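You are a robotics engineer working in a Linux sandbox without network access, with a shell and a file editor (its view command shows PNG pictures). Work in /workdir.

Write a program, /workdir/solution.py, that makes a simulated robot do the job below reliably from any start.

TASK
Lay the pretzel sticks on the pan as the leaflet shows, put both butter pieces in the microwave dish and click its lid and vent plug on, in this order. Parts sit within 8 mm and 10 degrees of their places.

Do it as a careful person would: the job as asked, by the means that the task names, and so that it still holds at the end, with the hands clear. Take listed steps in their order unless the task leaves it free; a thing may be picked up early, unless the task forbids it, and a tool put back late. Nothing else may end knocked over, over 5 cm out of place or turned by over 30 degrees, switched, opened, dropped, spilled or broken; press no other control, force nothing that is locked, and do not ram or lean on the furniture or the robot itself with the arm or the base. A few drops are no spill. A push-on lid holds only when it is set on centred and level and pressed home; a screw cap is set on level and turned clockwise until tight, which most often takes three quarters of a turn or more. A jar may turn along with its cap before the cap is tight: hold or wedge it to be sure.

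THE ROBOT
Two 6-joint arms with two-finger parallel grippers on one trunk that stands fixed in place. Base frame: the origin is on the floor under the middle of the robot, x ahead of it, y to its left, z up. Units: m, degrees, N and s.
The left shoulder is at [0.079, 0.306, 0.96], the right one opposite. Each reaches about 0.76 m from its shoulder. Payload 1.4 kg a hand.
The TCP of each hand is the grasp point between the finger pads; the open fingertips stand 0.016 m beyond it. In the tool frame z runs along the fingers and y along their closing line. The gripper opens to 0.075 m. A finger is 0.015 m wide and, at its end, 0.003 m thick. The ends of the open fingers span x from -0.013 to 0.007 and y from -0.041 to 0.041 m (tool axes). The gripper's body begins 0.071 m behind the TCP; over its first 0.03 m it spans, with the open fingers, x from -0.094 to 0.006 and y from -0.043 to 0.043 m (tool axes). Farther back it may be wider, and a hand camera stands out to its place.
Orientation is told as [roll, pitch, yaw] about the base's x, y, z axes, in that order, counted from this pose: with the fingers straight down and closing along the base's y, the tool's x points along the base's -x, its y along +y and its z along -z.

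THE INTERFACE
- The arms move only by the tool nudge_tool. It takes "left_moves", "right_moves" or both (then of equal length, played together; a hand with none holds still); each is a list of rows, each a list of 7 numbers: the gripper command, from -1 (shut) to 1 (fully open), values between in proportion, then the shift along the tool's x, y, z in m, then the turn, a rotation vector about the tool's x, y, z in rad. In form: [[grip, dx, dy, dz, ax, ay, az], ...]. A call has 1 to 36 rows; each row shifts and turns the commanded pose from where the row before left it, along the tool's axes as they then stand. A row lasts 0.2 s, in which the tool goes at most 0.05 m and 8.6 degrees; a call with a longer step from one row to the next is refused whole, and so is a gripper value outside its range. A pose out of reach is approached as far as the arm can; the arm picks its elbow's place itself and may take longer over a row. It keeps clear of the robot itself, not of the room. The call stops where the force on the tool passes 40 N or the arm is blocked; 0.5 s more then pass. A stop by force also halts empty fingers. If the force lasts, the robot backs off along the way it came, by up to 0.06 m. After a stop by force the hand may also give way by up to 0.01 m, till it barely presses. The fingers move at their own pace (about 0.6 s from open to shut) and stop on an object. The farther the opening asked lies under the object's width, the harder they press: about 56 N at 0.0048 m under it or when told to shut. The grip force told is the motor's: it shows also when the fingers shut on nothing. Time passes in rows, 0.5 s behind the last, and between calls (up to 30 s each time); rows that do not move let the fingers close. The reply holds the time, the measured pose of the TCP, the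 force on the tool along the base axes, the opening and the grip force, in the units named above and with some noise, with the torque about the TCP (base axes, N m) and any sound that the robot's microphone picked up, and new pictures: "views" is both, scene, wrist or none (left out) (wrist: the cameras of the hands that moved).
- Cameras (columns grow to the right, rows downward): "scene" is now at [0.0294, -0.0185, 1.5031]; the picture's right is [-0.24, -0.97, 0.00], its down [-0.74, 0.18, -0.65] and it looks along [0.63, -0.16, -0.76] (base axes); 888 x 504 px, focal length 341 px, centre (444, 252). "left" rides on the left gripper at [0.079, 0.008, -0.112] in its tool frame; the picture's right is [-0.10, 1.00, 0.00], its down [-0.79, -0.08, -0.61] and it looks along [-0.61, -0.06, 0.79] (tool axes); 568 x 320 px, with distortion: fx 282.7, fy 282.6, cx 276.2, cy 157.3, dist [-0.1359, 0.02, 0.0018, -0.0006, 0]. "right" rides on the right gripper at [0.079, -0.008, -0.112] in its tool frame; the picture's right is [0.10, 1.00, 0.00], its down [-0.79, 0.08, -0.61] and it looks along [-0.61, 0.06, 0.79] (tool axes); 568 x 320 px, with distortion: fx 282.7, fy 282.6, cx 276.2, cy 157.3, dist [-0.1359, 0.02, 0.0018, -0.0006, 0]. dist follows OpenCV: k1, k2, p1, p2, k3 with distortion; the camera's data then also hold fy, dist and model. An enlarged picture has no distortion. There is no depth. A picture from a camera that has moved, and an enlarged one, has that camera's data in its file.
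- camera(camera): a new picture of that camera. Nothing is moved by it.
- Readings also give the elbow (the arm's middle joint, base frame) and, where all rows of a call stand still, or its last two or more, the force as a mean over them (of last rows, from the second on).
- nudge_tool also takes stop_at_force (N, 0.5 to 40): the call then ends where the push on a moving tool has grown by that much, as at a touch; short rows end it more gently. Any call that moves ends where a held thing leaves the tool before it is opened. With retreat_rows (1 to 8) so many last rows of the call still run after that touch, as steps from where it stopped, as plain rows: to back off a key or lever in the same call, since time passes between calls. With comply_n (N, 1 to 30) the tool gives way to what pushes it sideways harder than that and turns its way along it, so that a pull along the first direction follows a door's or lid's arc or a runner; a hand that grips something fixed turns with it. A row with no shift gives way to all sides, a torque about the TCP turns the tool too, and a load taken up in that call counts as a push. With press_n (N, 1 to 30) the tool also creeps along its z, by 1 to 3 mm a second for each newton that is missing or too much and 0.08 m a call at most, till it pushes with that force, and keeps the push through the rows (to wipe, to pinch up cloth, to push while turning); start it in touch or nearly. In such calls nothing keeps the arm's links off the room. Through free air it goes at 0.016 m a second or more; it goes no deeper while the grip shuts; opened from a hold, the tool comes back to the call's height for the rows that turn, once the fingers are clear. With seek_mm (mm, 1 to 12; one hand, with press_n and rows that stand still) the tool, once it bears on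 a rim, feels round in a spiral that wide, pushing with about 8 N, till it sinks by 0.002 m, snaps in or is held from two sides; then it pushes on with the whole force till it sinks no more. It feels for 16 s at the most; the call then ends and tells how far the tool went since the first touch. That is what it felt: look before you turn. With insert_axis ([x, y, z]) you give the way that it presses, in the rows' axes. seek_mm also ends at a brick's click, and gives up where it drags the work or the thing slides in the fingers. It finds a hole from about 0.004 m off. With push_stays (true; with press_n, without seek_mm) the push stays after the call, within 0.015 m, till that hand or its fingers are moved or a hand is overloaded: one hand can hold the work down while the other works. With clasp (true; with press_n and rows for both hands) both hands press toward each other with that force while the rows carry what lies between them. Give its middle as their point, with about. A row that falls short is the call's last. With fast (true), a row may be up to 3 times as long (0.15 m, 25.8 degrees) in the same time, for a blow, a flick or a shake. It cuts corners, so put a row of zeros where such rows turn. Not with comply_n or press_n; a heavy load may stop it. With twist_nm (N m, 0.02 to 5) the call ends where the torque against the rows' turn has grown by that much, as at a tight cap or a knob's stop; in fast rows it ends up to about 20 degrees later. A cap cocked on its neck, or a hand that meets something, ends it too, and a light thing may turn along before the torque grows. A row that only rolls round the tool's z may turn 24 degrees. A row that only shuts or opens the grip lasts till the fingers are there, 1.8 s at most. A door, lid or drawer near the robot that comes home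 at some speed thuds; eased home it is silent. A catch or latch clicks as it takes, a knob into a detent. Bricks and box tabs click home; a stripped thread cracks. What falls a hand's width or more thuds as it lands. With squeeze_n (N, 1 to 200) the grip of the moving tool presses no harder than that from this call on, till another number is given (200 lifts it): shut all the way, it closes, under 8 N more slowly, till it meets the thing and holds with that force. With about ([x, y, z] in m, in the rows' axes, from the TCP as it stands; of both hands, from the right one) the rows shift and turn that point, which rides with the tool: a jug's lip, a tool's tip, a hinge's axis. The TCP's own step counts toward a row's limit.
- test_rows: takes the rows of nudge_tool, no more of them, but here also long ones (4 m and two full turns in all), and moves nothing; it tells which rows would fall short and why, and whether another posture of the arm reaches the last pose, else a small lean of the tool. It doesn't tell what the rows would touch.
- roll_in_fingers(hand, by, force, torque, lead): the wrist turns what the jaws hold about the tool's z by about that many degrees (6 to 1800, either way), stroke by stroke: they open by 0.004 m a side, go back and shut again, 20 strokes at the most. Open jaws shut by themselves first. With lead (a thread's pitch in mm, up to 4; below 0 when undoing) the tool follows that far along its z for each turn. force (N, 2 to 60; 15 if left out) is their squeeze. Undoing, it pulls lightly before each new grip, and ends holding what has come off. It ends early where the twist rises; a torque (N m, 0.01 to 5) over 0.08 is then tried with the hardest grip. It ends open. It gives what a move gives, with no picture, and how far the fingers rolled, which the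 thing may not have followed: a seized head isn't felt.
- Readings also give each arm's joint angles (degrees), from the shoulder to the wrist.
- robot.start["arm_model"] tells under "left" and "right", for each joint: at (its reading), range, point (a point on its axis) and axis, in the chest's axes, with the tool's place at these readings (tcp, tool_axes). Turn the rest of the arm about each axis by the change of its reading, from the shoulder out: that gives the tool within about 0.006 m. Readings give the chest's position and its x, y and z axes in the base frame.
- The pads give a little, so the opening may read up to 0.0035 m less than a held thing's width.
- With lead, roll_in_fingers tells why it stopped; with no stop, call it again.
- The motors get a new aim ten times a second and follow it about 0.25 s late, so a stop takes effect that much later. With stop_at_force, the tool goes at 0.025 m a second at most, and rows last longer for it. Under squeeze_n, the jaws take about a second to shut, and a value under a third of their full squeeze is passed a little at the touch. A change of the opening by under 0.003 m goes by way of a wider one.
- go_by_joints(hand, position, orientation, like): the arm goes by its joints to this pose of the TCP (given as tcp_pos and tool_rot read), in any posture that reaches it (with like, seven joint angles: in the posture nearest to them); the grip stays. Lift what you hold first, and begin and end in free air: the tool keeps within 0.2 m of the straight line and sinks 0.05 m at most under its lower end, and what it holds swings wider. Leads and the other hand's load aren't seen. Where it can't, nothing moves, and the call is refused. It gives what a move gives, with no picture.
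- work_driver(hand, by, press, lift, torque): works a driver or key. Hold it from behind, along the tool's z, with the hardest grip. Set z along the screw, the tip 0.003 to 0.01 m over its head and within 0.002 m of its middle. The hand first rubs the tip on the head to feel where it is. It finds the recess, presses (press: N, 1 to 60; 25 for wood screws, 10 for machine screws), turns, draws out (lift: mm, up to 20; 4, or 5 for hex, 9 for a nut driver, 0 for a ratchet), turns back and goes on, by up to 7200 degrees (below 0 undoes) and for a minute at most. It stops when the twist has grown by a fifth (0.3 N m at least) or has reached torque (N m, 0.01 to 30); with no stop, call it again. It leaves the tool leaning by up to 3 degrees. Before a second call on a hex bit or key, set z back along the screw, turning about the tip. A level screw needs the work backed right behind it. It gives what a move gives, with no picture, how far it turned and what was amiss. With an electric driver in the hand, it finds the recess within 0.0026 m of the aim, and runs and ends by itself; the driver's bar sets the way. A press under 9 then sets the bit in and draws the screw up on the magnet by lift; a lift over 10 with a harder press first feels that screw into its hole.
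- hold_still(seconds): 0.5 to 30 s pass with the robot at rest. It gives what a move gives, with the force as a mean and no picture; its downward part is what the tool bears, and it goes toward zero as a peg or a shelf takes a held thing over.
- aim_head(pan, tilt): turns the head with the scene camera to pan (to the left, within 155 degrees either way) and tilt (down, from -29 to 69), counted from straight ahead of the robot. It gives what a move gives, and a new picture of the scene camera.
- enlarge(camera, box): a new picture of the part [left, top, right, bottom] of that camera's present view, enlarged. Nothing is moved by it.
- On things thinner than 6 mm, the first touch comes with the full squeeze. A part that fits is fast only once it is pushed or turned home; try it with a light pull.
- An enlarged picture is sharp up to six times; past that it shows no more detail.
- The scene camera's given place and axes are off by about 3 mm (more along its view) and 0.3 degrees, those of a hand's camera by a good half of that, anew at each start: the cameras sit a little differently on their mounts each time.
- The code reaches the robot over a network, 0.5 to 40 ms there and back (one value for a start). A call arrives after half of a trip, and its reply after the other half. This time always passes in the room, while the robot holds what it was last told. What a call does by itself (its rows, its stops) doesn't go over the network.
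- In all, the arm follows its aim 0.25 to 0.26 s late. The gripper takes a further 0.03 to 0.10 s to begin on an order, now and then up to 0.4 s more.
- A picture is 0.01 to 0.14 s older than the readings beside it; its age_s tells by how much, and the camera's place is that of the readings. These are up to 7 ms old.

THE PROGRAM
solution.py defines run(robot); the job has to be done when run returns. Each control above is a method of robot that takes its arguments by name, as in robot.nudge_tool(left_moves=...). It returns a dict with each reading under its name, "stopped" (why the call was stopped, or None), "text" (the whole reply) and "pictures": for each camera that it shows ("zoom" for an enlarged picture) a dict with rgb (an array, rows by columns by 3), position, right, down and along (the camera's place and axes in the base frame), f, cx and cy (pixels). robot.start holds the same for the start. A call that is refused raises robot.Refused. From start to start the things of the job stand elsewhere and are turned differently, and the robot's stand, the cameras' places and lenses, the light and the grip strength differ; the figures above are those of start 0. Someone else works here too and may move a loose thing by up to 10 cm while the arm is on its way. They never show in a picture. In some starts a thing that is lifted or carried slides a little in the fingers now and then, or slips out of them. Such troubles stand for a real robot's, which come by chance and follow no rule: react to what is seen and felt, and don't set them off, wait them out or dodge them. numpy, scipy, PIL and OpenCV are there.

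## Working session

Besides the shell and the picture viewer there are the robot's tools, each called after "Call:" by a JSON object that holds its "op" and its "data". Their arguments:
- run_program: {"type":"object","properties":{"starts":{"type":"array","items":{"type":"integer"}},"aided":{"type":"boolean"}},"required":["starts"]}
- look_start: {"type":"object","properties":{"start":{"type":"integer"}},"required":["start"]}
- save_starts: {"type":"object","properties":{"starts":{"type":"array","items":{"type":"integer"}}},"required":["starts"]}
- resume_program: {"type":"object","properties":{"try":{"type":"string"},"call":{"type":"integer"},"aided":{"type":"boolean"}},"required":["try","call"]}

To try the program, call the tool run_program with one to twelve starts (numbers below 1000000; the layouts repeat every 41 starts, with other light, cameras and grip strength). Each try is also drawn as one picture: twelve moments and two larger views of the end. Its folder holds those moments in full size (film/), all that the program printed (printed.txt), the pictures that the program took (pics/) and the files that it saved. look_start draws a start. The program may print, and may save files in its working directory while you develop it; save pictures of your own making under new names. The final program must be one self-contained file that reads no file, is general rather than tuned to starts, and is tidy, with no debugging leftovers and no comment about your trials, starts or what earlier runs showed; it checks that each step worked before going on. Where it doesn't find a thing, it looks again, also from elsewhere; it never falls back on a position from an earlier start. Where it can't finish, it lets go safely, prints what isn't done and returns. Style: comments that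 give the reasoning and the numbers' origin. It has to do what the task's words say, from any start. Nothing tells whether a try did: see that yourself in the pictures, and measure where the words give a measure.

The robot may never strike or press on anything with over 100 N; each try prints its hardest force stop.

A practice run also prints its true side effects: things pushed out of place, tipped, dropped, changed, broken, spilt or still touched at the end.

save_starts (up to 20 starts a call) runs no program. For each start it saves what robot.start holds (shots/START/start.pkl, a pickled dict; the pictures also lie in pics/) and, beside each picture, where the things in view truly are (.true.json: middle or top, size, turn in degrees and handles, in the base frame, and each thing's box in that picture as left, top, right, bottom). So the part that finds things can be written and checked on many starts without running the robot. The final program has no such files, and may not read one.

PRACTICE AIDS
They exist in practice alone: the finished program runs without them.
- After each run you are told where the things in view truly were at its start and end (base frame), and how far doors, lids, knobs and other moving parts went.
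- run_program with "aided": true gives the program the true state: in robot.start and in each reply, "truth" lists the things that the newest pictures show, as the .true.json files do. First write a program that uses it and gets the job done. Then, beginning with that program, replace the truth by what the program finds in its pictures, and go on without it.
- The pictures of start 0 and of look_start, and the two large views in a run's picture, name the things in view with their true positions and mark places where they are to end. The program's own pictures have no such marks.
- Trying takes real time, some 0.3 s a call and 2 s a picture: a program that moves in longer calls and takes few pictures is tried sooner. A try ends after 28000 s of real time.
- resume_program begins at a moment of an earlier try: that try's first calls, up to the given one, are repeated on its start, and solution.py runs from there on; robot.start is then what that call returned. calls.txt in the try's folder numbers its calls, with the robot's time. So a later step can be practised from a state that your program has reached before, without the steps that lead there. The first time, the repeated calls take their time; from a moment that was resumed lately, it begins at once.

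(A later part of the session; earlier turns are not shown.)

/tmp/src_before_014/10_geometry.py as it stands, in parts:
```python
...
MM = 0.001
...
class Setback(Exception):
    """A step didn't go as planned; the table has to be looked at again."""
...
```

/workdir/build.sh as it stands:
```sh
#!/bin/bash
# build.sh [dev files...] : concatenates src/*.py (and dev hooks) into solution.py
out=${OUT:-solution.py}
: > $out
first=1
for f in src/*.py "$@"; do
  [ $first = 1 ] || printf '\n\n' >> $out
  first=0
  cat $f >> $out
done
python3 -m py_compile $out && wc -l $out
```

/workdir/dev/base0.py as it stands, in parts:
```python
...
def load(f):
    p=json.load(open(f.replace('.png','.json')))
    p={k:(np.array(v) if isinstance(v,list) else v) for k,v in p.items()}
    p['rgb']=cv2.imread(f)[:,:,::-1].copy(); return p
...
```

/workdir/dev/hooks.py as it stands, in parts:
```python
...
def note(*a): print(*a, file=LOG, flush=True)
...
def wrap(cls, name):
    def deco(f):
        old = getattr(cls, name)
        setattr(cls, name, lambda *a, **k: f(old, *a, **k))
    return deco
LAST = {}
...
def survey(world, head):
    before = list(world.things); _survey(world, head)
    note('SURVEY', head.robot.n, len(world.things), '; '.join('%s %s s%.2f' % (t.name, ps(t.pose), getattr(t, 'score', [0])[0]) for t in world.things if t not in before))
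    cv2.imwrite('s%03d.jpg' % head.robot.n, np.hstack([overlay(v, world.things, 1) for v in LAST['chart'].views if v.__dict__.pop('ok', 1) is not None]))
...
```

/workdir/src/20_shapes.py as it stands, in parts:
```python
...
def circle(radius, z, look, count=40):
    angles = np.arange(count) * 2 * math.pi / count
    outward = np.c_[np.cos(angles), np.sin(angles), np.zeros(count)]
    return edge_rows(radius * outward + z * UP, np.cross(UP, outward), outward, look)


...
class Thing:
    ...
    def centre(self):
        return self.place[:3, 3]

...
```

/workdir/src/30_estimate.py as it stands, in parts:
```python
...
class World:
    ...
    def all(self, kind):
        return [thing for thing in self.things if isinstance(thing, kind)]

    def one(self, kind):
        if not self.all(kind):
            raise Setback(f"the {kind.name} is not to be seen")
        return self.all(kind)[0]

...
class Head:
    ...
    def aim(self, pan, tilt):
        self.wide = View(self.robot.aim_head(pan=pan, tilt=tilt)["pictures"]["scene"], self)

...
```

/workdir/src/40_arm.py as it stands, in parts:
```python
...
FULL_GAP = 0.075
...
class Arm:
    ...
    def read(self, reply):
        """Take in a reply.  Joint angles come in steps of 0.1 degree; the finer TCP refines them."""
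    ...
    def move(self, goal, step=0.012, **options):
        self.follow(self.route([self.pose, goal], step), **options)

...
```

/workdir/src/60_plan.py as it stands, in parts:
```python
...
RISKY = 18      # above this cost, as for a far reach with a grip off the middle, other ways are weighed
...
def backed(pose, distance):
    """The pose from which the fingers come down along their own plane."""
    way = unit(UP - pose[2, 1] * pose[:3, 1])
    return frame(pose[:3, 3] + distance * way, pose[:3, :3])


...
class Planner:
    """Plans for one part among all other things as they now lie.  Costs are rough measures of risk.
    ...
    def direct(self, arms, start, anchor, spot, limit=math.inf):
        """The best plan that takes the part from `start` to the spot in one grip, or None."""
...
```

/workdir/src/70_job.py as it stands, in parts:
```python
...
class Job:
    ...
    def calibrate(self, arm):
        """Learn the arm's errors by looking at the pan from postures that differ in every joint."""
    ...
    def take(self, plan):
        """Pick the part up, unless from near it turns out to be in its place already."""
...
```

```bash
cd /workdir; cat > dev/ph.py <<'P'
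import pickle,glob,sys,numpy as np,cv2
rows=[]
for d in sorted(sum([glob.glob(f'runs/{r}_*') for r in sys.argv[1:]],[])):
    try: R,V=pickle.load(open(d+'/rec.pkl','rb'))
    except Exception as e: continue
    cmd={}
    for i,(n,name,k,rep) in enumerate(R):
        if name!='nudge_tool': continue
        h='left' if 'left_moves' in k else 'right'
        o=(k[h+'_moves'][-1][0]+1)*37.5
        if k.get('squeeze_n',99)<7 and o<1:
            prev=[r for r in R[:i] if h+'_finger_gap' in r[3]][-1][3]
            nxt=[r for r in R[i+1:] if r[1]=='nudge_tool'][0][3]
            rows.append((k['squeeze_n'],cmd[h],prev[h+'_finger_gap']*1e3,rep[h+'_finger_gap']*1e3,rep[h+'_gripper_force'],nxt[h+'_finger_gap']*1e3,rep['clock']-prev['clock'],int(d.split('start')[1])))
        cmd[h]=o
A=np.array(rows); np.save('/tmp/ph.npy',A)
qs=sorted(set(A[:,0]))[:4]
im=np.full((220*len(qs),1200,3),255,np.uint8)
for j,q in enumerate(qs):
    for c,col in enumerate((1,2)):
        for g in range(36,47): cv2.line(im,(c*600+(g-36)*55+10,j*220),(c*600+(g-36)*55+10,j*220+205),(220,220,220)); cv2.putText(im,str(g),(c*600+(g-36)*55,j*220+215),0,.4,(0,0,0))
        for g in range(20,27): cv2.line(im,(c*600,j*220+(27-g)*28),(c*600+580,j*220+(27-g)*28),(220,220,220)); cv2.putText(im,str(g),(c*600+565,j*220+(27-g)*28),0,.4,(0,0,0))
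        for r in A[A[:,0]==q]:
            cv2.circle(im,(int(c*600+(r[col]-36)*55+10),int(j*220+(27-r[3])*28)),3,{44:(255,0,0),45:(0,160,0),71:(0,0,255)}.get(r[7],(0,0,0)),-1)
    cv2.putText(im,'q=%g'%q,(20,j*220+20),0,.6,(0,0,0))
cv2.imwrite('/tmp/ph.png',im)
P
python3 dev/ph.py 019 020
```

```text
(no output)
```

View /tmp/ph.png

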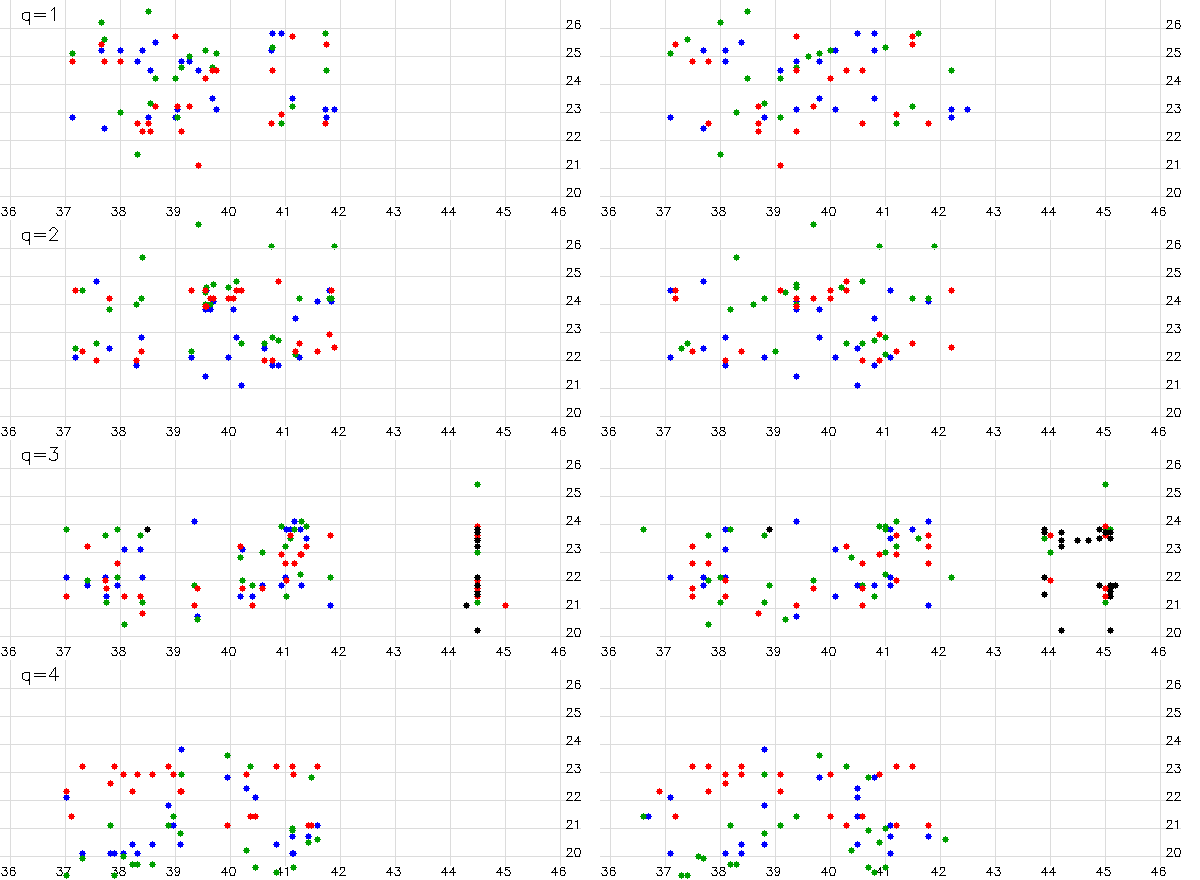

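```bash
cd /workdir; python3 - <<'P'
import pickle,glob
R,V=pickle.load(open('runs/020_start69/rec.pkl','rb'))
keys=set()
for n,name,k,rep in R:
    for t in rep.get('truth',[]): keys|=set(t)
print(keys)
for n,name,k,rep in R:
    if n in (91,97,99,110):
        for t in rep.get('truth',[]):
            if 'salted' in t['name'] and (abs(t['centre'][1]-.15)<.02 or abs(t['centre'][1]-.075)<.015): print(n,t)
    if n in (95,96): print(n,repr(rep['text'][-200:]), len(k['left_moves']))
P
cat runs/020_start69/calls.txt | sed -n 94,98p | cut -c1-200
```

```text
{'foot_top_z', 'centre', 'name', 'tilt', 'yaw', 'size'}
91 {'name': 'salted pretzel stick', 'centre': [0.381, 0.152, 0.737], 'size': [0.145, 0.027, 0.023], 'yaw': -96.0, 'tilt': 0, 'foot_top_z': [0.725, 0.748]}
95 " 1.2238]\nleft joints allow a turn about the tool's z of: [40.0, -200.0]\nchest position: [0.0002, -0.0, 0.96]\nchest axes: [[1.0, 0.0, 0.0], [0.0, 1.0, 0.0], [0.0, 0.0, 1.0]]\nhead pan, tilt: [0.0, 58.0]" 2
96 " 1.2238]\nleft joints allow a turn about the tool's z of: [40.0, -200.0]\nchest position: [0.0002, -0.0, 0.96]\nchest axes: [[1.0, 0.0, 0.0], [0.0, 1.0, 0.0], [0.0, 0.0, 1.0]]\nhead pan, tilt: [0.0, 58.0]" 4
97 {'name': 'salted pretzel stick', 'centre': [0.38, 0.153, 0.761], 'size': [0.145, 0.027, 0.023], 'yaw': -96.0, 'tilt': 0, 'foot_top_z': [0.749, 0.773]}
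99 {'name': 'salted pretzel stick', 'centre': [0.51, 0.077, 0.788], 'size': [0.145, 0.027, 0.023], 'yaw': 2.0, 'tilt': 1, 'foot_top_z': [0.776, 0.8]}
110 {'name': 'salted pretzel stick', 'centre': [0.511, 0.076, 0.741], 'size': [0.145, 0.027, 0.023], 'yaw': 1.0, 'tilt': 1, 'foot_top_z': [0.729, 0.752]}
94 230.2 s nudge_tool
95 233.2 s nudge_tool
96 235.1 s nudge_tool
97 235.1 s camera
98 242.0 s nudge_tool
```

```bash
cd /workdir; python3 - <<'P'
import pickle,glob
seen={}
for d in sorted(glob.glob('runs/0[012]*'))[::-1]:
    try: R,V=pickle.load(open(d+'/rec.pkl','rb'))
    except Exception: continue
    for n,name,k,rep in R:
        if name not in seen: seen[name]=1; print(name,[x for x in rep if x not in('truth',)][:8], repr(rep['text'][:80]))
P
grep -l test_rows runs/*/solution.py | head -3
```

```text
test_rows ['stopped', 'text', 'right hand would fall short'] 'right hand would fall short: row 1 (row 1: joint 4 at its end (1 is at the shoul'
nudge_tool ['stopped', 'text', 'clock', 'left_tcp_pos', 'left_tool_rot', 'left_contact_force', 'left_wrist_torque', 'left_finger_gap'] 'clock: 2.5\nleft_tcp_pos: [0.357, 0.4859, 0.9506]\nleft_tool_rot: [1.0, -0.2, 0.2]'
hold_still ['stopped', 'text', 'clock', 'left_tcp_pos', 'left_tool_rot', 'left_contact_force', 'left_mean force', 'left_wrist_torque'] 'clock: 11.3\nleft_tcp_pos: [0.3569, 0.4859, 0.9506]\nleft_tool_rot: [1.0, -0.2, 0.'
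go_by_joints ['stopped', 'text', 'clock', 'left_tcp_pos', 'left_tool_rot', 'left_contact_force', 'left_wrist_torque', 'left_finger_gap'] 'clock: 12.0\nleft_tcp_pos: [0.357, 0.4859, 0.9506]\nleft_tool_rot: [1.0, -0.2, 0.2'
aim_head ['stopped', 'text', 'clock', 'left_tcp_pos', 'left_tool_rot', 'left_contact_force', 'left_wrist_torque', 'left_finger_gap'] 'clock: 5.4\nleft_tcp_pos: [0.1982, 0.4998, 0.9775]\nleft_tool_rot: [-0.3, -9.5, 25'
enlarge ['stopped', 'text', '2.47 times; it has an f, cx and cy of its own'] '2.47 times; it has an f, cx and cy of its own'
camera ['stopped', 'text', 'taken'] 'taken'
runs/012_start1/solution.py
runs/012_start3/solution.py
runs/012_start4/solution.py
```

```bash
cd /workdir; cat > dev/x1.py <<'P'
REG = [(1, 0), (2, 0), (3, 0), (1, 20), (2, 20), (2, 18), (1.5, 21)]
def raw(s, seq, **k):
    r = s.robot.nudge_tool(**{s.name + '_moves': [[2 * o * MM / FULL_GAP - 1, 0, 0, 0, 0, 0, 0] for o in seq]}, **k); s.read(r)
    if r['stopped']: s.command = s.reading; LAST['why'] = r['stopped']
    return round(s.gap * 1e3, 1), r[s.name + '_gripper_force'], int(bool(r['stopped'])), r['clock']
@wrap(Arm, 'grip')
def _(old, s, opening, **k):
    if 'squeeze_n' not in k: return old(s, opening, **k)
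    RNG = LAST['rng']; q, o = REG[LAST['order'][LAST['i']]]; out = []; top = s.opening * 1e3
    for n in range(50):
        start = float(RNG.uniform(30, max(top, 31))); t = raw(s, [start] * 2)[3]
        a = raw(s, [o] * 7, squeeze_n=q)
        out.append((round(start, 1), *a[:3], round(a[3] - t, 1)))
        if n > 1 and all(g + f / 1.35 < 23.8 for _, g, f, _, _ in out[-2:]): break
    note('EXP', (q, o, LAST['name'], out), '#', LAST.get('why'))
    old(s, top * MM); s.move(backed(s.pose, 0.04))
    raise Setback('exp')
@wrap(Job, 'do')
def _(old, s):
    for arm in s.arms: arm.move(arm.park, 0.045)
    s.head.aim(0, 58); survey(s.world, s.head); arm = s.arms[0]; s.calibrate(arm)
    LAST['rng'] = np.random.default_rng(int(s.world.one(Pan).centre[1] * 1e6) % 100000); LAST['order'] = LAST['rng'].permutation(7)
    for LAST['i'], p in enumerate(s.world.all(Stick)):
        LAST['name'] = p.name[:2]
        try: s.take(Planner(s.world, p).direct([arm], p.place, None, p.place, RISKY))
        except Exception as e: note(e)
P
./build.sh dev/hooks.py dev/x1.py
```

```text
2277 solution.py
```

Call:
{"op": "run_program", "data": {"starts": [0,2,6,7,9,10,11,13,15,16,18,19], "aided": true}}

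```text
start 0: the program ran to its end; ended at 1122 s after 593 calls; force stops 0; side effects: salted stick broken; salted stick broken; salted stick broken; picture: runs/022_start0/film.png
truly, at the start (base frame, m): fluted pan middle [0.531, -0.096, 0.734], turned -91.0 degrees; salted pretzel stick middle [0.465, 0.412, 0.751], turned 12.0 degrees; rye pretzel stick middle [0.533, 0.212, 0.751], turned -1.0 degrees; salted pretzel stick middle [0.535, 0.353, 0.751], turned -1.0 degrees; rye pretzel stick middle [0.415, 0.302, 0.746], turned -1.0 degrees; salted pretzel stick middle [0.381, -0.075, 0.737], turned 97.0 degrees; rye pretzel stick middle [0.525, 0.156, 0.751], turned 172.0 degrees; salted pretzel stick middle [0.534, 0.259, 0.751], turned 0.0 degrees; microwave dish middle [0.496, -0.404, 0.748], turned -92.0 degrees; whole butter stick middle [0.396, -0.437, 0.747], turned -95.0 degrees; half butter stick middle [0.391, -0.332, 0.747], turned 82.0 degrees; microwave dish lid middle [0.595, -0.405, 0.737], turned -90.0 degrees; vent plug middle [0.33, -0.319, 0.736], turned 46.0 degrees; plug rest middle [0.377, -0.21, 0.731], turned -90.0 degrees; dough board middle [0.532, 0.259, 0.732], turned -90.0 degrees; butter board middle [0.399, -0.392, 0.728], turned -95.0 degrees
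truly, at the end (base frame, m): fluted pan middle [0.531, -0.096, 0.734], turned -91.0 degrees; salted pretzel stick middle [0.465, 0.416, 0.751], turned 13.0 degrees; rye pretzel stick middle [0.533, 0.217, 0.751], turned 0.0 degrees; salted pretzel stick middle [0.535, 0.35, 0.751], turned -1.0 degrees; rye pretzel stick middle [0.409, 0.3, 0.746], turned -1.0 degrees; salted pretzel stick middle [0.378, -0.075, 0.737], turned 97.0 degrees; rye pretzel stick middle [0.525, 0.158, 0.751], turned 173.0 degrees; salted pretzel stick middle [0.536, 0.259, 0.751], turned 0.0 degrees; microwave dish middle [0.496, -0.404, 0.748], turned -92.0 degrees; whole butter stick middle [0.396, -0.437, 0.747], turned -95.0 degrees; half butter stick middle [0.391, -0.332, 0.747], turned 82.0 degrees; microwave dish lid middle [0.595, -0.405, 0.737], turned -90.0 degrees; vent plug middle [0.33, -0.319, 0.736], turned 46.0 degrees; dough board middle [0.532, 0.258, 0.732], turned -90.0 degrees; caddy handle middle [0.392, -0.655, 0.751], turned 0.0 degrees; butter board middle [0.399, -0.392, 0.728], turned -95.0 degrees

start 2: the program ran to its end; ended at 978 s after 518 calls; force stops 0; side effects: salted stick broken; salted stick broken; picture: runs/022_start2/film.png
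truly, at the start (base frame, m): fluted pan middle [0.57, 0.045, 0.734], turned -90.0 degrees; salted pretzel stick middle [0.563, 0.535, 0.751], turned 2.0 degrees; rye pretzel stick middle [0.57, 0.347, 0.751], turned 1.0 degrees; salted pretzel stick middle [0.568, 0.488, 0.751], turned 1.0 degrees; rye pretzel stick middle [0.561, 0.441, 0.751], turned 3.0 degrees; salted pretzel stick middle [0.525, 0.269, 0.751], turned -26.0 degrees; rye pretzel stick middle [0.41, 0.314, 0.737], turned -87.0 degrees; salted pretzel stick middle [0.57, 0.394, 0.751], turned 1.0 degrees; microwave dish middle [0.545, -0.226, 0.748], turned -92.0 degrees; whole butter stick middle [0.428, -0.285, 0.747], turned 147.0 degrees; half butter stick middle [0.456, -0.156, 0.747], turned -139.0 degrees; microwave dish lid middle [0.642, -0.259, 0.737], turned -91.0 degrees; vent plug middle [0.432, 0.056, 0.736], turned 152.0 degrees; plug rest middle [0.427, -0.06, 0.731], turned -90.0 degrees; butter board middle [0.44, -0.255, 0.728], turned -90.0 degrees; dough board middle [0.567, 0.394, 0.732], turned -88.0 degrees
truly, at the end (base frame, m): fluted pan middle [0.57, 0.045, 0.734], turned -90.0 degrees; salted pretzel stick middle [0.563, 0.533, 0.751], turned 1.0 degrees; rye pretzel stick middle [0.57, 0.344, 0.751], turned 0.0 degrees; salted pretzel stick middle [0.569, 0.49, 0.751], turned 0.0 degrees; rye pretzel stick middle [0.561, 0.44, 0.751], turned 3.0 degrees; salted pretzel stick middle [0.523, 0.265, 0.751], turned -26.0 degrees; rye pretzel stick middle [0.409, 0.314, 0.737], turned -88.0 degrees; salted pretzel stick middle [0.57, 0.393, 0.751], turned 1.0 degrees; microwave dish middle [0.545, -0.226, 0.748], turned -92.0 degrees; whole butter stick middle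 [0.428, -0.285, 0.747], turned 147.0 degrees; half butter stick middle [0.456, -0.156, 0.747], turned -139.0 degrees; microwave dish lid middle [0.642, -0.259, 0.737], turned -91.0 degrees; vent plug middle [0.432, 0.056, 0.736], turned 152.0 degrees; dough board middle [0.567, 0.394, 0.732], turned -88.0 degrees; leaflet middle [0.777, 0.332, 0.83], turned -92.0 degrees; caddy handle middle [0.442, -0.505, 0.751], turned 0.0 degrees

start 6: the program ran to its end; ended at 1029 s after 554 calls; force stops 0; side effects: salted stick broken; salted stick broken; picture: runs/022_start6/film.png
truly, at the start (base frame, m): fluted pan middle [0.587, -0.007, 0.734], turned -88.0 degrees; salted pretzel stick middle [0.502, 0.479, 0.751], turned 0.0 degrees; rye pretzel stick middle [0.581, 0.292, 0.751], turned 0.0 degrees; salted pretzel stick middle [0.426, 0.362, 0.737], turned 100.0 degrees; rye pretzel stick middle [0.574, 0.386, 0.751], turned 2.0 degrees; salted pretzel stick middle [0.576, 0.245, 0.751], turned 2.0 degrees; rye pretzel stick middle [0.585, 0.198, 0.751], turned 0.0 degrees; salted pretzel stick middle [0.582, 0.339, 0.751], turned 0.0 degrees; microwave dish middle [0.547, -0.32, 0.748], turned -89.0 degrees; whole butter stick middle [0.442, -0.346, 0.747], turned -123.0 degrees; half butter stick middle [0.413, 0.021, 0.741], turned -69.0 degrees; microwave dish lid middle [0.645, -0.305, 0.737], turned -90.0 degrees; vent plug middle [0.408, -0.051, 0.736], turned -37.0 degrees; plug rest middle [0.427, -0.11, 0.731], turned -90.0 degrees; butter board middle [0.437, -0.304, 0.728], turned -95.0 degrees; dough board middle [0.579, 0.339, 0.732], turned -90.0 degrees
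truly, at the end (base frame, m): fluted pan middle [0.587, -0.007, 0.734], turned -88.0 degrees; salted pretzel stick middle [0.503, 0.48, 0.751], turned 0.0 degrees; rye pretzel stick middle [0.581, 0.292, 0.751], turned 0.0 degrees; salted pretzel stick middle [0.425, 0.362, 0.737], turned 100.0 degrees; rye pretzel stick middle [0.575, 0.385, 0.751], turned 1.0 degrees; salted pretzel stick middle [0.575, 0.246, 0.751], turned 1.0 degrees; rye pretzel stick middle [0.585, 0.197, 0.751], turned 0.0 degrees; salted pretzel stick middle [0.581, 0.336, 0.751], turned 0.0 degrees; microwave dish middle [0.547, -0.32, 0.748], turned -89.0 degrees; whole butter stick middle [0.442, -0.346, 0.747], turned -123.0 degrees; half butter stick middle [0.413, 0.021, 0.741], turned -69.0 degrees; microwave dish lid middle [0.645, -0.305, 0.737], turned -90.0 degrees; vent plug middle [0.408, -0.051, 0.736], turned -37.0 degrees; dough board middle [0.58, 0.34, 0.732], turned -90.0 degrees; leaflet middle [0.799, 0.244, 0.83], turned -87.0 degrees; caddy handle middle [0.442, -0.555, 0.751], turned 0.0 degrees

start 7: the program ran to its end; ended at 737 s after 398 calls; force stops 0; side effects: rye stick broken; salted stick broken; picture: runs/022_start7/film.png
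truly, at the start (base frame, m): fluted pan middle [0.577, -0.017, 0.734], turned -92.0 degrees; salted pretzel stick middle [0.56, 0.489, 0.751], turned 0.0 degrees; rye pretzel stick middle [0.561, 0.301, 0.751], turned -1.0 degrees; salted pretzel stick middle [0.564, 0.442, 0.751], turned -1.0 degrees; rye pretzel stick middle [0.555, 0.395, 0.751], turned 1.0 degrees; salted pretzel stick middle [0.598, 0.346, 0.751], turned 3.0 degrees; rye pretzel stick middle [0.425, 0.345, 0.737], turned -103.0 degrees; salted pretzel stick middle [0.423, 0.147, 0.737], turned 74.0 degrees; microwave dish middle [0.55, -0.298, 0.748], turned -91.0 degrees; whole butter stick middle [0.43, -0.268, 0.747], turned -106.0 degrees; half butter stick middle [0.403, -0.054, 0.741], turned 176.0 degrees; microwave dish lid middle [0.647, -0.297, 0.737], turned -89.0 degrees; vent plug middle [0.439, 0.012, 0.736], turned 103.0 degrees; plug rest middle [0.427, -0.11, 0.731], turned -90.0 degrees; butter board middle [0.423, -0.295, 0.728], turned -93.0 degrees; dough board middle [0.56, 0.348, 0.732], turned -90.0 degrees
truly, at the end (base frame, m): fluted pan middle [0.577, -0.017, 0.734], turned -92.0 degrees; salted pretzel stick middle [0.56, 0.487, 0.751], turned 0.0 degrees; rye pretzel stick middle [0.561, 0.304, 0.751], turned -1.0 degrees; salted pretzel stick middle [0.564, 0.443, 0.751], turned -1.0 degrees; rye pretzel stick middle [0.555, 0.396, 0.751], turned 1.0 degrees; salted pretzel stick middle [0.598, 0.348, 0.751], turned 3.0 degrees; rye pretzel stick middle [0.422, 0.345, 0.737], turned -103.0 degrees; salted pretzel stick middle [0.421, 0.147, 0.737], turned 73.0 degrees; microwave dish middle [0.55, -0.298, 0.748], turned -91.0 degrees; whole butter stick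 middle [0.43, -0.268, 0.747], turned -106.0 degrees; half butter stick middle [0.403, -0.054, 0.741], turned 176.0 degrees; microwave dish lid middle [0.647, -0.297, 0.737], turned -89.0 degrees; vent plug middle [0.439, 0.012, 0.736], turned 103.0 degrees; dough board middle [0.56, 0.349, 0.732], turned -90.0 degrees; leaflet middle [0.777, 0.234, 0.83], turned -92.0 degrees; caddy handle middle [0.442, -0.555, 0.751], turned 0.0 degrees

start 9: the program ran to its end; ended at 1183 s after 630 calls; force stops 0; side effects: salted stick broken; rye stick broken; picture: runs/022_start9/film.png
truly, at the start (base frame, m): fluted pan middle [0.464, -0.067, 0.734], turned 90.0 degrees; salted pretzel stick middle [0.471, 0.412, 0.751], turned 0.0 degrees; rye pretzel stick middle [0.33, 0.288, 0.737], turned 88.0 degrees; salted pretzel stick middle [0.475, 0.365, 0.751], turned -1.0 degrees; rye pretzel stick middle [0.466, 0.318, 0.751], turned 1.0 degrees; salted pretzel stick middle [0.468, 0.2, 0.751], turned -13.0 degrees; rye pretzel stick middle [0.366, 0.133, 0.748], turned -2.0 degrees; salted pretzel stick middle [0.474, 0.271, 0.751], turned -1.0 degrees; microwave dish middle [0.444, -0.344, 0.748], turned -93.0 degrees; whole butter stick middle [0.324, -0.401, 0.747], turned -99.0 degrees; half butter stick middle [0.32, -0.073, 0.741], turned 87.0 degrees; microwave dish lid middle [0.545, -0.355, 0.737], turned -90.0 degrees; vent plug middle [0.322, 0.011, 0.736], turned -27.0 degrees; plug rest middle [0.327, -0.16, 0.731], turned -90.0 degrees; dough board middle [0.471, 0.271, 0.732], turned -90.0 degrees; butter board middle [0.332, -0.356, 0.728], turned -99.0 degrees
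truly, at the end (base frame, m): fluted pan middle [0.464, -0.067, 0.734], turned 90.0 degrees; salted pretzel stick middle [0.471, 0.408, 0.751], turned 0.0 degrees; rye pretzel stick middle [0.329, 0.287, 0.737], turned 87.0 degrees; salted pretzel stick middle [0.474, 0.365, 0.751], turned -1.0 degrees; rye pretzel stick middle [0.466, 0.32, 0.751], turned 2.0 degrees; salted pretzel stick middle [0.469, 0.202, 0.751], turned -13.0 degrees; rye pretzel stick middle [0.36, 0.133, 0.747], turned -2.0 degrees; salted pretzel stick middle [0.474, 0.273, 0.751], turned 0.0 degrees; microwave dish middle [0.444, -0.344, 0.748], turned -93.0 degrees; whole butter stick middle [0.324, -0.401, 0.747], turned -99.0 degrees; half butter stick middle [0.32, -0.073, 0.741], turned 87.0 degrees; microwave dish lid middle [0.545, -0.355, 0.737], turned -90.0 degrees; vent plug middle [0.322, 0.011, 0.736], turned -27.0 degrees; dough board middle [0.471, 0.27, 0.732], turned -90.0 degrees; leaflet middle [0.697, 0.201, 0.83], turned -84.0 degrees; caddy handle middle [0.342, -0.605, 0.751], turned 0.0 degrees

start 10: the program ran to its end; ended at 1118 s after 586 calls; force stops 0; side effects: salted stick broken; rye stick broken; salted stick broken; picture: runs/022_start10/film.png
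truly, at the start (base frame, m): fluted pan middle [0.47, -0.105, 0.734], turned -90.0 degrees; salted pretzel stick middle [0.403, 0.373, 0.751], turned 3.0 degrees; rye pretzel stick middle [0.412, 0.185, 0.751], turned 2.0 degrees; salted pretzel stick middle [0.409, 0.326, 0.751], turned 2.0 degrees; rye pretzel stick middle [0.402, 0.279, 0.751], turned 4.0 degrees; salted pretzel stick middle [0.297, 0.042, 0.737], turned -101.0 degrees; rye pretzel stick middle [0.42, 0.092, 0.751], turned 2.0 degrees; salted pretzel stick middle [0.284, 0.245, 0.737], turned -72.0 degrees; microwave dish middle [0.439, -0.431, 0.748], turned -90.0 degrees; whole butter stick middle [0.341, -0.448, 0.747], turned -87.0 degrees; half butter stick middle [0.305, -0.346, 0.747], turned 29.0 degrees; microwave dish lid middle [0.562, -0.425, 0.737], turned -91.0 degrees; vent plug middle [0.313, -0.103, 0.736], turned 25.0 degrees; butter board middle [0.339, -0.403, 0.728], turned -87.0 degrees; plug rest middle [0.327, -0.21, 0.731], turned -90.0 degrees; dough board middle [0.409, 0.232, 0.732], turned -87.0 degrees
truly, at the end (base frame, m): fluted pan middle [0.47, -0.105, 0.734], turned -90.0 degrees; salted pretzel stick middle [0.403, 0.374, 0.751], turned 2.0 degrees; rye pretzel stick middle [0.412, 0.185, 0.751], turned 2.0 degrees; salted pretzel stick middle [0.409, 0.327, 0.751], turned 2.0 degrees; rye pretzel stick middle [0.402, 0.281, 0.751], turned 4.0 degrees; salted pretzel stick middle [0.295, 0.042, 0.737], turned -101.0 degrees; rye pretzel stick middle [0.421, 0.093, 0.751], turned 2.0 degrees; salted pretzel stick middle [0.284, 0.245, 0.737], turned -72.0 degrees; microwave dish middle [0.439, -0.431, 0.748], turned -90.0 degrees; whole butter stick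 middle [0.341, -0.448, 0.747], turned -87.0 degrees; half butter stick middle [0.305, -0.346, 0.747], turned 29.0 degrees; microwave dish lid middle [0.562, -0.425, 0.737], turned -91.0 degrees; vent plug middle [0.313, -0.103, 0.736], turned 25.0 degrees; dough board middle [0.409, 0.232, 0.732], turned -87.0 degrees; caddy handle middle [0.342, -0.655, 0.751], turned 0.0 degrees; butter board middle [0.339, -0.403, 0.728], turned -87.0 degrees

start 11: the program ran to its end; ended at 1150 s after 606 calls; force stops 0; side effects: rye stick broken; salted stick broken; picture: runs/022_start11/film.png
truly, at the start (base frame, m): fluted pan middle [0.42, -0.063, 0.734], turned -92.0 degrees; salted pretzel stick middle [0.41, 0.439, 0.751], turned 0.0 degrees; rye pretzel stick middle [0.291, 0.255, 0.737], turned 98.0 degrees; salted pretzel stick middle [0.414, 0.392, 0.751], turned -1.0 degrees; rye pretzel stick middle [0.405, 0.345, 0.751], turned 1.0 degrees; salted pretzel stick middle [0.401, 0.246, 0.751], turned -173.0 degrees; rye pretzel stick middle [0.302, 0.136, 0.748], turned -10.0 degrees; salted pretzel stick middle [0.413, 0.298, 0.751], turned 0.0 degrees; microwave dish middle [0.396, -0.352, 0.748], turned -88.0 degrees; whole butter stick middle [0.292, -0.397, 0.747], turned -95.0 degrees; half butter stick middle [0.303, -0.276, 0.747], turned -95.0 degrees; microwave dish lid middle [0.495, -0.355, 0.737], turned -90.0 degrees; vent plug middle [0.299, -0.017, 0.736], turned 75.0 degrees; plug rest middle [0.277, -0.16, 0.731], turned -90.0 degrees; butter board middle [0.296, -0.352, 0.728], turned -95.0 degrees; dough board middle [0.41, 0.298, 0.732], turned -90.0 degrees
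truly, at the end (base frame, m): fluted pan middle [0.42, -0.063, 0.734], turned -92.0 degrees; salted pretzel stick middle [0.41, 0.436, 0.751], turned 0.0 degrees; rye pretzel stick middle [0.294, 0.255, 0.737], turned 98.0 degrees; salted pretzel stick middle [0.414, 0.391, 0.751], turned -1.0 degrees; rye pretzel stick middle [0.405, 0.345, 0.751], turned 1.0 degrees; salted pretzel stick middle [0.4, 0.251, 0.751], turned -173.0 degrees; rye pretzel stick middle [0.298, 0.137, 0.747], turned -11.0 degrees; salted pretzel stick middle [0.414, 0.295, 0.751], turned -1.0 degrees; microwave dish middle [0.396, -0.352, 0.748], turned -88.0 degrees; whole butter stick middle [0.292, -0.397, 0.747], turned -95.0 degrees; half butter stick middle [0.303, -0.276, 0.747], turned -95.0 degrees; microwave dish lid middle [0.495, -0.355, 0.737], turned -90.0 degrees; vent plug middle [0.299, -0.017, 0.736], turned 75.0 degrees; dough board middle [0.41, 0.298, 0.732], turned -90.0 degrees; caddy handle middle [0.292, -0.605, 0.751], turned 0.0 degrees; caddy slat middle [0.347, -0.6, 0.753], turned -90.0 degrees

start 13: the program ran to its end; ended at 926 s after 496 calls; force stops 0; side effects: salted stick broken; salted stick broken; salted stick broken; picture: runs/022_start13/film.png
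truly, at the start (base frame, m): fluted pan middle [0.469, 0.004, 0.734], turned -87.0 degrees; salted pretzel stick middle [0.469, 0.494, 0.751], turned 3.0 degrees; rye pretzel stick middle [0.48, 0.306, 0.751], turned 2.0 degrees; salted pretzel stick middle [0.476, 0.447, 0.751], turned 2.0 degrees; rye pretzel stick middle [0.469, 0.4, 0.751], turned 4.0 degrees; salted pretzel stick middle [0.316, 0.246, 0.737], turned 104.0 degrees; rye pretzel stick middle [0.488, 0.212, 0.751], turned 2.0 degrees; salted pretzel stick middle [0.479, 0.353, 0.751], turned 3.0 degrees; microwave dish middle [0.447, -0.288, 0.748], turned -95.0 degrees; whole butter stick middle [0.34, -0.272, 0.747], turned 108.0 degrees; half butter stick middle [0.298, 0.087, 0.741], turned 131.0 degrees; microwave dish lid middle [0.553, -0.292, 0.737], turned -87.0 degrees; vent plug middle [0.327, -0.026, 0.736], turned -44.0 degrees; plug rest middle [0.327, -0.11, 0.731], turned -90.0 degrees; butter board middle [0.333, -0.291, 0.728], turned -83.0 degrees; dough board middle [0.477, 0.353, 0.732], turned -87.0 degrees
truly, at the end (base frame, m): fluted pan middle [0.469, 0.004, 0.734], turned -87.0 degrees; salted pretzel stick middle [0.47, 0.494, 0.751], turned 3.0 degrees; rye pretzel stick middle [0.49, 0.255, 0.751], turned 2.0 degrees; salted pretzel stick middle [0.475, 0.442, 0.751], turned 2.0 degrees; rye pretzel stick middle [0.471, 0.391, 0.751], turned 4.0 degrees; salted pretzel stick middle [0.314, 0.246, 0.737], turned 103.0 degrees; rye pretzel stick middle [0.489, 0.213, 0.751], turned 2.0 degrees; salted pretzel stick middle [0.479, 0.352, 0.751], turned 3.0 degrees; microwave dish middle [0.447, -0.288, 0.748], turned -95.0 degrees; whole butter stick middle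 [0.34, -0.272, 0.747], turned 108.0 degrees; half butter stick middle [0.298, 0.087, 0.741], turned 131.0 degrees; microwave dish lid middle [0.553, -0.292, 0.737], turned -87.0 degrees; vent plug middle [0.327, -0.026, 0.736], turned -44.0 degrees; dough board middle [0.477, 0.356, 0.732], turned -87.0 degrees; caddy handle middle [0.342, -0.555, 0.751], turned 0.0 degrees; leaflet middle [0.703, 0.242, 0.83], turned -87.0 degrees

start 15: the program ran to its end; ended at 1223 s after 652 calls; force stops 0; side effects: rye stick broken; picture: runs/022_start15/film.png
truly, at the start (base frame, m): fluted pan middle [0.579, -0.168, 0.734], turned -92.0 degrees; salted pretzel stick middle [0.581, 0.328, 0.751], turned 1.0 degrees; rye pretzel stick middle [0.413, 0.042, 0.737], turned 70.0 degrees; salted pretzel stick middle [0.585, 0.281, 0.751], turned 0.0 degrees; rye pretzel stick middle [0.451, 0.235, 0.737], turned 69.0 degrees; salted pretzel stick middle [0.563, 0.116, 0.751], turned -167.0 degrees; rye pretzel stick middle [0.589, 0.046, 0.751], turned 0.0 degrees; salted pretzel stick middle [0.586, 0.187, 0.751], turned 0.0 degrees; microwave dish middle [0.543, -0.474, 0.748], turned -92.0 degrees; whole butter stick middle [0.428, -0.558, 0.747], turned -6.0 degrees; half butter stick middle [0.426, -0.465, 0.747], turned -34.0 degrees; microwave dish lid middle [0.649, -0.464, 0.737], turned -93.0 degrees; vent plug middle [0.409, -0.157, 0.736], turned -177.0 degrees; plug rest middle [0.427, -0.26, 0.731], turned -90.0 degrees; butter board middle [0.414, -0.443, 0.728], turned -88.0 degrees; dough board middle [0.583, 0.187, 0.732], turned -89.0 degrees
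truly, at the end (base frame, m): fluted pan middle [0.579, -0.168, 0.734], turned -92.0 degrees; salted pretzel stick middle [0.581, 0.327, 0.751], turned 1.0 degrees; rye pretzel stick middle [0.413, 0.042, 0.737], turned 70.0 degrees; salted pretzel stick middle [0.583, 0.288, 0.751], turned 1.0 degrees; rye pretzel stick middle [0.451, 0.235, 0.737], turned 69.0 degrees; salted pretzel stick middle [0.567, 0.114, 0.751], turned -167.0 degrees; rye pretzel stick middle [0.588, 0.047, 0.751], turned 0.0 degrees; salted pretzel stick middle [0.586, 0.189, 0.751], turned 1.0 degrees; microwave dish middle [0.543, -0.474, 0.748], turned -92.0 degrees; whole butter stick middle [0.428, -0.558, 0.747], turned -6.0 degrees; half butter stick middle [0.426, -0.465, 0.747], turned -34.0 degrees; microwave dish lid middle [0.649, -0.464, 0.737], turned -93.0 degrees; vent plug middle [0.409, -0.157, 0.736], turned -177.0 degrees; dough board middle [0.583, 0.187, 0.732], turned -89.0 degrees; butter board middle [0.414, -0.443, 0.728], turned -88.0 degrees; caddy handle middle [0.442, -0.705, 0.751], turned 0.0 degrees

start 16: the program ran to its end; ended at 1014 s after 533 calls; force stops 0; side effects: salted stick broken; rye stick broken; salted stick broken; rye stick broken; picture: runs/022_start16/film.png
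truly, at the start (base frame, m): fluted pan middle [0.47, -0.147, 0.734], turned -86.0 degrees; salted pretzel stick middle [0.462, 0.346, 0.751], turned 1.0 degrees; rye pretzel stick middle [0.332, 0.221, 0.737], turned 80.0 degrees; salted pretzel stick middle [0.467, 0.299, 0.751], turned 0.0 degrees; rye pretzel stick middle [0.458, 0.252, 0.751], turned 2.0 degrees; salted pretzel stick middle [0.452, 0.102, 0.751], turned 59.0 degrees; rye pretzel stick middle [0.318, -0.09, 0.737], turned 111.0 degrees; salted pretzel stick middle [0.467, 0.205, 0.751], turned 0.0 degrees; microwave dish middle [0.442, -0.471, 0.748], turned -93.0 degrees; whole butter stick middle [0.301, -0.521, 0.746], turned 107.0 degrees; half butter stick middle [0.34, -0.378, 0.747], turned -90.0 degrees; microwave dish lid middle [0.57, -0.437, 0.737], turned -99.0 degrees; vent plug middle [0.327, -0.315, 0.736], turned 101.0 degrees; plug rest middle [0.327, -0.26, 0.731], turned -90.0 degrees; butter board middle [0.34, -0.455, 0.728], turned -90.0 degrees; dough board middle [0.464, 0.205, 0.732], turned -89.0 degrees
truly, at the end (base frame, m): fluted pan middle [0.47, -0.147, 0.734], turned -86.0 degrees; salted pretzel stick middle [0.462, 0.347, 0.751], turned 1.0 degrees; salted pretzel stick middle [0.467, 0.295, 0.751], turned 0.0 degrees; salted pretzel stick middle [0.45, 0.102, 0.751], turned 59.0 degrees; rye pretzel stick middle [0.317, -0.089, 0.737], turned 111.0 degrees; salted pretzel stick middle [0.467, 0.206, 0.751], turned 1.0 degrees; microwave dish middle [0.442, -0.471, 0.748], turned -93.0 degrees; whole butter stick middle [0.301, -0.521, 0.746], turned 107.0 degrees; half butter stick middle [0.34, -0.378, 0.747], turned -90.0 degrees; microwave dish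 lid middle [0.57, -0.437, 0.737], turned -99.0 degrees; vent plug middle [0.327, -0.315, 0.736], turned 101.0 degrees; plug rest middle [0.327, -0.26, 0.731], turned -90.0 degrees; butter board middle [0.34, -0.455, 0.728], turned -90.0 degrees; caddy handle middle [0.342, -0.705, 0.751], turned 0.0 degrees; dough board middle [0.464, 0.203, 0.732], turned -89.0 degrees; caddy slat middle [0.397, -0.7, 0.753], turned -90.0 degrees

start 18: the program ran to its end; ended at 1088 s after 573 calls; force stops 0; side effects: salted stick broken; rye stick broken; picture: runs/022_start18/film.png
truly, at the start (base frame, m): fluted pan middle [0.526, -0.171, 0.734], turned -90.0 degrees; salted pretzel stick middle [0.51, 0.339, 0.751], turned 0.0 degrees; rye pretzel stick middle [0.511, 0.151, 0.751], turned -1.0 degrees; salted pretzel stick middle [0.514, 0.292, 0.751], turned -1.0 degrees; rye pretzel stick middle [0.505, 0.245, 0.751], turned 1.0 degrees; salted pretzel stick middle [0.506, 0.104, 0.751], turned 1.0 degrees; rye pretzel stick middle [0.376, 0.091, 0.737], turned 92.0 degrees; salted pretzel stick middle [0.513, 0.198, 0.751], turned 0.0 degrees; microwave dish middle [0.493, -0.463, 0.748], turned -89.0 degrees; whole butter stick middle [0.392, -0.528, 0.747], turned -126.0 degrees; half butter stick middle [0.395, -0.394, 0.747], turned 31.0 degrees; microwave dish lid middle [0.595, -0.455, 0.737], turned -90.0 degrees; vent plug middle [0.367, -0.085, 0.736], turned 144.0 degrees; plug rest middle [0.377, -0.26, 0.731], turned -90.0 degrees; butter board middle [0.39, -0.455, 0.728], turned -90.0 degrees; dough board middle [0.51, 0.198, 0.732], turned -90.0 degrees
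truly, at the end (base frame, m): fluted pan middle [0.526, -0.171, 0.734], turned -90.0 degrees; salted pretzel stick middle [0.51, 0.333, 0.751], turned -1.0 degrees; rye pretzel stick middle [0.511, 0.151, 0.751], turned -1.0 degrees; salted pretzel stick middle [0.513, 0.292, 0.751], turned -1.0 degrees; rye pretzel stick middle [0.505, 0.251, 0.751], turned 2.0 degrees; salted pretzel stick middle [0.506, 0.104, 0.751], turned 1.0 degrees; rye pretzel stick middle [0.379, 0.091, 0.737], turned 92.0 degrees; salted pretzel stick middle [0.513, 0.199, 0.751], turned 0.0 degrees; microwave dish middle [0.493, -0.463, 0.748], turned -89.0 degrees; whole butter stick middle [0.392, -0.528, 0.747], turned -126.0 degrees; half butter stick middle [0.395, -0.394, 0.747], turned 31.0 degrees; microwave dish lid middle [0.595, -0.455, 0.737], turned -90.0 degrees; vent plug middle [0.367, -0.085, 0.736], turned 144.0 degrees; dough board middle [0.51, 0.199, 0.732], turned -90.0 degrees; leaflet middle [0.716, 0.023, 0.83], turned -90.0 degrees; butter board middle [0.39, -0.455, 0.728], turned -90.0 degrees

start 19: the program ran to its end; ended at 769 s after 413 calls; force stops 0; side effects: salted stick broken; rye stick broken; salted stick broken; picture: runs/022_start19/film.png
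truly, at the start (base frame, m): fluted pan middle [0.525, -0.079, 0.734], turned -90.0 degrees; salted pretzel stick middle [0.377, 0.233, 0.737], turned -75.0 degrees; rye pretzel stick middle [0.532, 0.246, 0.751], turned 3.0 degrees; salted pretzel stick middle [0.461, 0.444, 0.751], turned -165.0 degrees; rye pretzel stick middle [0.519, 0.34, 0.751], turned 5.0 degrees; salted pretzel stick middle [0.529, 0.199, 0.751], turned 5.0 degrees; rye pretzel stick middle [0.542, 0.153, 0.751], turned 3.0 degrees; salted pretzel stick middle [0.53, 0.293, 0.751], turned 4.0 degrees; microwave dish middle [0.498, -0.36, 0.748], turned -88.0 degrees; whole butter stick middle [0.377, -0.382, 0.747], turned 26.0 degrees; half butter stick middle [0.385, -0.034, 0.741], turned -159.0 degrees; microwave dish lid middle [0.595, -0.355, 0.737], turned -90.0 degrees; vent plug middle [0.337, -0.222, 0.736], turned -172.0 degrees; plug rest middle [0.377, -0.16, 0.731], turned -90.0 degrees; butter board middle [0.39, -0.355, 0.728], turned -90.0 degrees; dough board middle [0.527, 0.293, 0.732], turned -86.0 degrees
truly, at the end (base frame, m): fluted pan middle [0.525, -0.079, 0.734], turned -90.0 degrees; salted pretzel stick middle [0.375, 0.232, 0.737], turned -75.0 degrees; rye pretzel stick middle [0.53, 0.25, 0.751], turned 3.0 degrees; salted pretzel stick middle [0.462, 0.444, 0.751], turned -165.0 degrees; rye pretzel stick middle [0.519, 0.337, 0.751], turned 5.0 degrees; salted pretzel stick middle [0.529, 0.2, 0.751], turned 5.0 degrees; rye pretzel stick middle [0.541, 0.157, 0.751], turned 4.0 degrees; salted pretzel stick middle [0.53, 0.295, 0.751], turned 4.0 degrees; microwave dish middle [0.498, -0.36, 0.748], turned -88.0 degrees; whole butter stick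 middle [0.377, -0.382, 0.747], turned 26.0 degrees; half butter stick middle [0.385, -0.034, 0.741], turned -159.0 degrees; microwave dish lid middle [0.595, -0.355, 0.737], turned -90.0 degrees; vent plug middle [0.337, -0.222, 0.736], turned -172.0 degrees; dough board middle [0.527, 0.294, 0.732], turned -86.0 degrees; leaflet middle [0.759, 0.196, 0.83], turned -82.0 degrees; caddy handle middle [0.392, -0.605, 0.751], turned 0.0 degrees
```

```bash
cd /workdir; cat > dev/exp.py <<'P'
import sys,glob,collections,numpy as np
E=[]
for f in glob.glob(f'runs/{sys.argv[1]}*/log.txt'):
    s=int(f.split('start')[1].split('/')[0])
    for l in open(f):
        if l.startswith('EXP'): E.append((s,)+eval(l[4:]))
by=collections.defaultdict(list); bys=collections.defaultdict(list)
for s,q,o,name,out in E:
    w=np.array([g+f/1.35 for _,g,f,_,_ in out]); dent=len(out)<50 or w[-2:].max()<23.8
    by[q,o].append((len(out),dent,sum(x[3] for x in out),out[-2:] if dent else None))
    if dent or np.median(w[-5:])<24.8: bys[s].append('%s(%s,%s):%.1f'%(name,q,o,w[-1] if dent else np.median(w[-5:])))
for k in sorted(by,key=str):
    v=by[k]; print(k,'grips',sum(x[0] for x in v),'dents',sum(x[1] for x in v),'stops',sum(x[2] for x in v),'first:',' '.join('%.0f>%.1f/%.0f,%.1fs'%(x[3][0][0],x[3][0][1],x[3][0][2],x[3][0][4]) for x in v if x[1]))
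for s in sorted(bys): print(s,*bys[s])
P
python3 dev/exp.py 022
```

```text
(1, 0) grips 456 dents 7 stops 0 first: 40>21.0/1,3.1s 42>20.7/2,3.3s 36>17.0/5,5.5s 34>20.6/4,2.5s 36>20.4/1,2.9s 43>21.9/2,3.3s 38>17.7/4,3.4s
(1, 20) grips 339 dents 7 stops 7 first: 32>20.0/0,3.1s 31>21.8/2,2.3s 43>19.8/0,3.6s 32>20.6/3,2.6s 36>19.6/1,3.3s 32>23.4/0,2.7s 32>19.7/0,2.9s
(1.5, 21) grips 556 dents 1 stops 9 first: 44>21.2/3,3.5s
(2, 0) grips 394 dents 6 stops 0 first: 32>19.4/5,3.7s 37>16.5/2,3.4s 36>17.0/4,3.6s 44>19.7/5,3.3s 41>22.5/1,3.1s 35>16.7/6,2.9s
(2, 18) grips 322 dents 9 stops 3 first: 43>19.0/6,3.7s 35>19.8/3,3.0s 34>18.8/1,3.0s 39>20.1/4,3.6s 37>18.6/0,3.2s 41>21.2/0,3.5s 37>17.1/0,3.1s 31>20.6/4,2.3s 40>18.2/0,3.5s
(2, 20) grips 439 dents 5 stops 9 first: 33>20.4/2,2.8s 38>22.0/2,3.0s 30>23.0/0,2.1s 31>21.1/4,2.5s 44>22.3/2,3.3s
(3, 0) grips 314 dents 10 stops 0 first: 33>21.6/3,2.8s 32>18.5/6,3.1s 41>19.1/6,3.4s 42>21.8/2,3.1s 39>20.7/2,3.1s 31>18.8/5,3.0s 40>19.2/3,3.3s 42>18.0/6,3.3s 37>18.7/4,3.0s 35>16.9/2,3.0s
0 sa(2,18):18.2 sa(1,0):21.3 sa(3,0):20.8 ry(2,0):24.8 ry(1,20):24.5
2 sa(2,18):18.3 sa(3,0):22.7 sa(1,20):23.7 ry(2,20):24.0 ry(2,0):23.7
6 sa(1,0):22.3 sa(3,0):22.4 ry(2,18):22.9 ry(2,20):23.7
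7 sa(3,0):21.5 sa(1.5,21):23.8 sa(2,18):23.1 sa(2,20):23.4 ry(1,20):20.1
9 sa(2,20):23.7 sa(1.5,21):24.4 sa(2,0):19.8 ry(1,20):19.7
10 sa(1,0):20.8 sa(1,20):21.3 ry(3,0):21.5
11 sa(1,0):22.9 ry(2,18):23.6 ry(2,20):24.3 ry(3,0):20.8
13 sa(1,20):19.9 sa(2,20):24.6 sa(2,18):23.1 sa(1,0):20.5
15 sa(1,0):24.7 sa(1,20):23.8 ry(2,0):21.6 ry(3,0):23.3
16 sa(1,20):24.0 sa(2,20):23.0 sa(1,0):22.3 sa(3,0):22.7 ry(2,18):23.3 ry(2,0):19.3
18 sa(2,20):23.4 sa(3,0):23.7 sa(2,18):20.7 ry(2,0):19.9
19 sa(1,0):23.8 sa(1,20):23.6 sa(3,0):23.8 sa(2,0):23.5 ry(2,18):18.9
```

```bash
cd /workdir; grep -h "^EXP" runs/022_*/log.txt | sed 's/.*#//' | sort | uniq -c; cat >> dev/exp.py <<'P'
if len(sys.argv)>2:
  for k in [(1.5,21),(2,20)]:
    G=np.array([x for s,q,o,n,out in E if (q,o)==k for x in out])
    print(k,'stops',[tuple(float(v) for v in x[[0,1,2,4]]) for x in G if x[3]])
    print(' force hist',np.histogram(G[:,2],[0,.5,1,1.5,2,3,4,5,6,7,30])[0],'gap hist',np.histogram(G[:,1],[0,20,21,22,23,24,25,26,27,50])[0])
    dt=G[:,4]-(G[:,0]-24)/19; print(' dt hist',np.histogram(dt,np.arange(1.4,3.5,.2))[0])
P
python3 dev/exp.py 022 x | tail -6
```

```text
     23  None
      4  stopped in row 5 (left hand): the held thing left the tool; the commanded pose is now the measured one
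      9  stopped in row 6 (left hand): the held thing left the tool; the commanded pose is now the measured one
     47  stopped in row 7 (left hand): the held thing left the tool; the commanded pose is now the measured one
(1.5, 21) stops [(43.5, 21.2, 3.2, 3.5), (35.5, 25.2, 4.7, 3.2), (34.6, 23.3, 11.9, 2.9), (31.0, 21.9, 4.2, 2.3), (34.8, 24.3, 0.8, 2.6), (31.4, 24.3, 0.0, 2.8), (38.0, 21.8, 4.1, 2.8), (31.1, 23.8, 0.1, 1.9), (33.4, 21.1, 4.2, 2.1)]
 force hist [  2  24  98 116 123  42 117  31   2   1] gap hist [  0   0  35 153 104 221  43   0   0]
 dt hist [  1  22 220 251  47  10   4   1   0   0]
(2, 20) stops [(33.4, 23.3, 0.2, 2.4), (43.7, 22.3, 10.9, 3.5), (33.1, 20.9, 4.2, 2.6), (38.7, 22.8, 0.0, 2.6), (30.5, 23.0, 0.1, 2.1), (41.5, 22.9, 0.1, 2.8), (31.9, 20.7, 4.4, 2.8), (31.2, 22.8, 0.0, 2.8), (33.2, 23.0, 0.1, 2.6)]
 force hist [  6   5  34  72 133  32  85  65   5   2] gap hist [  0  15  33 154  95 139   3   0   0]
 dt hist [  1  15 148 213  41  16   4   1   0   0]
```

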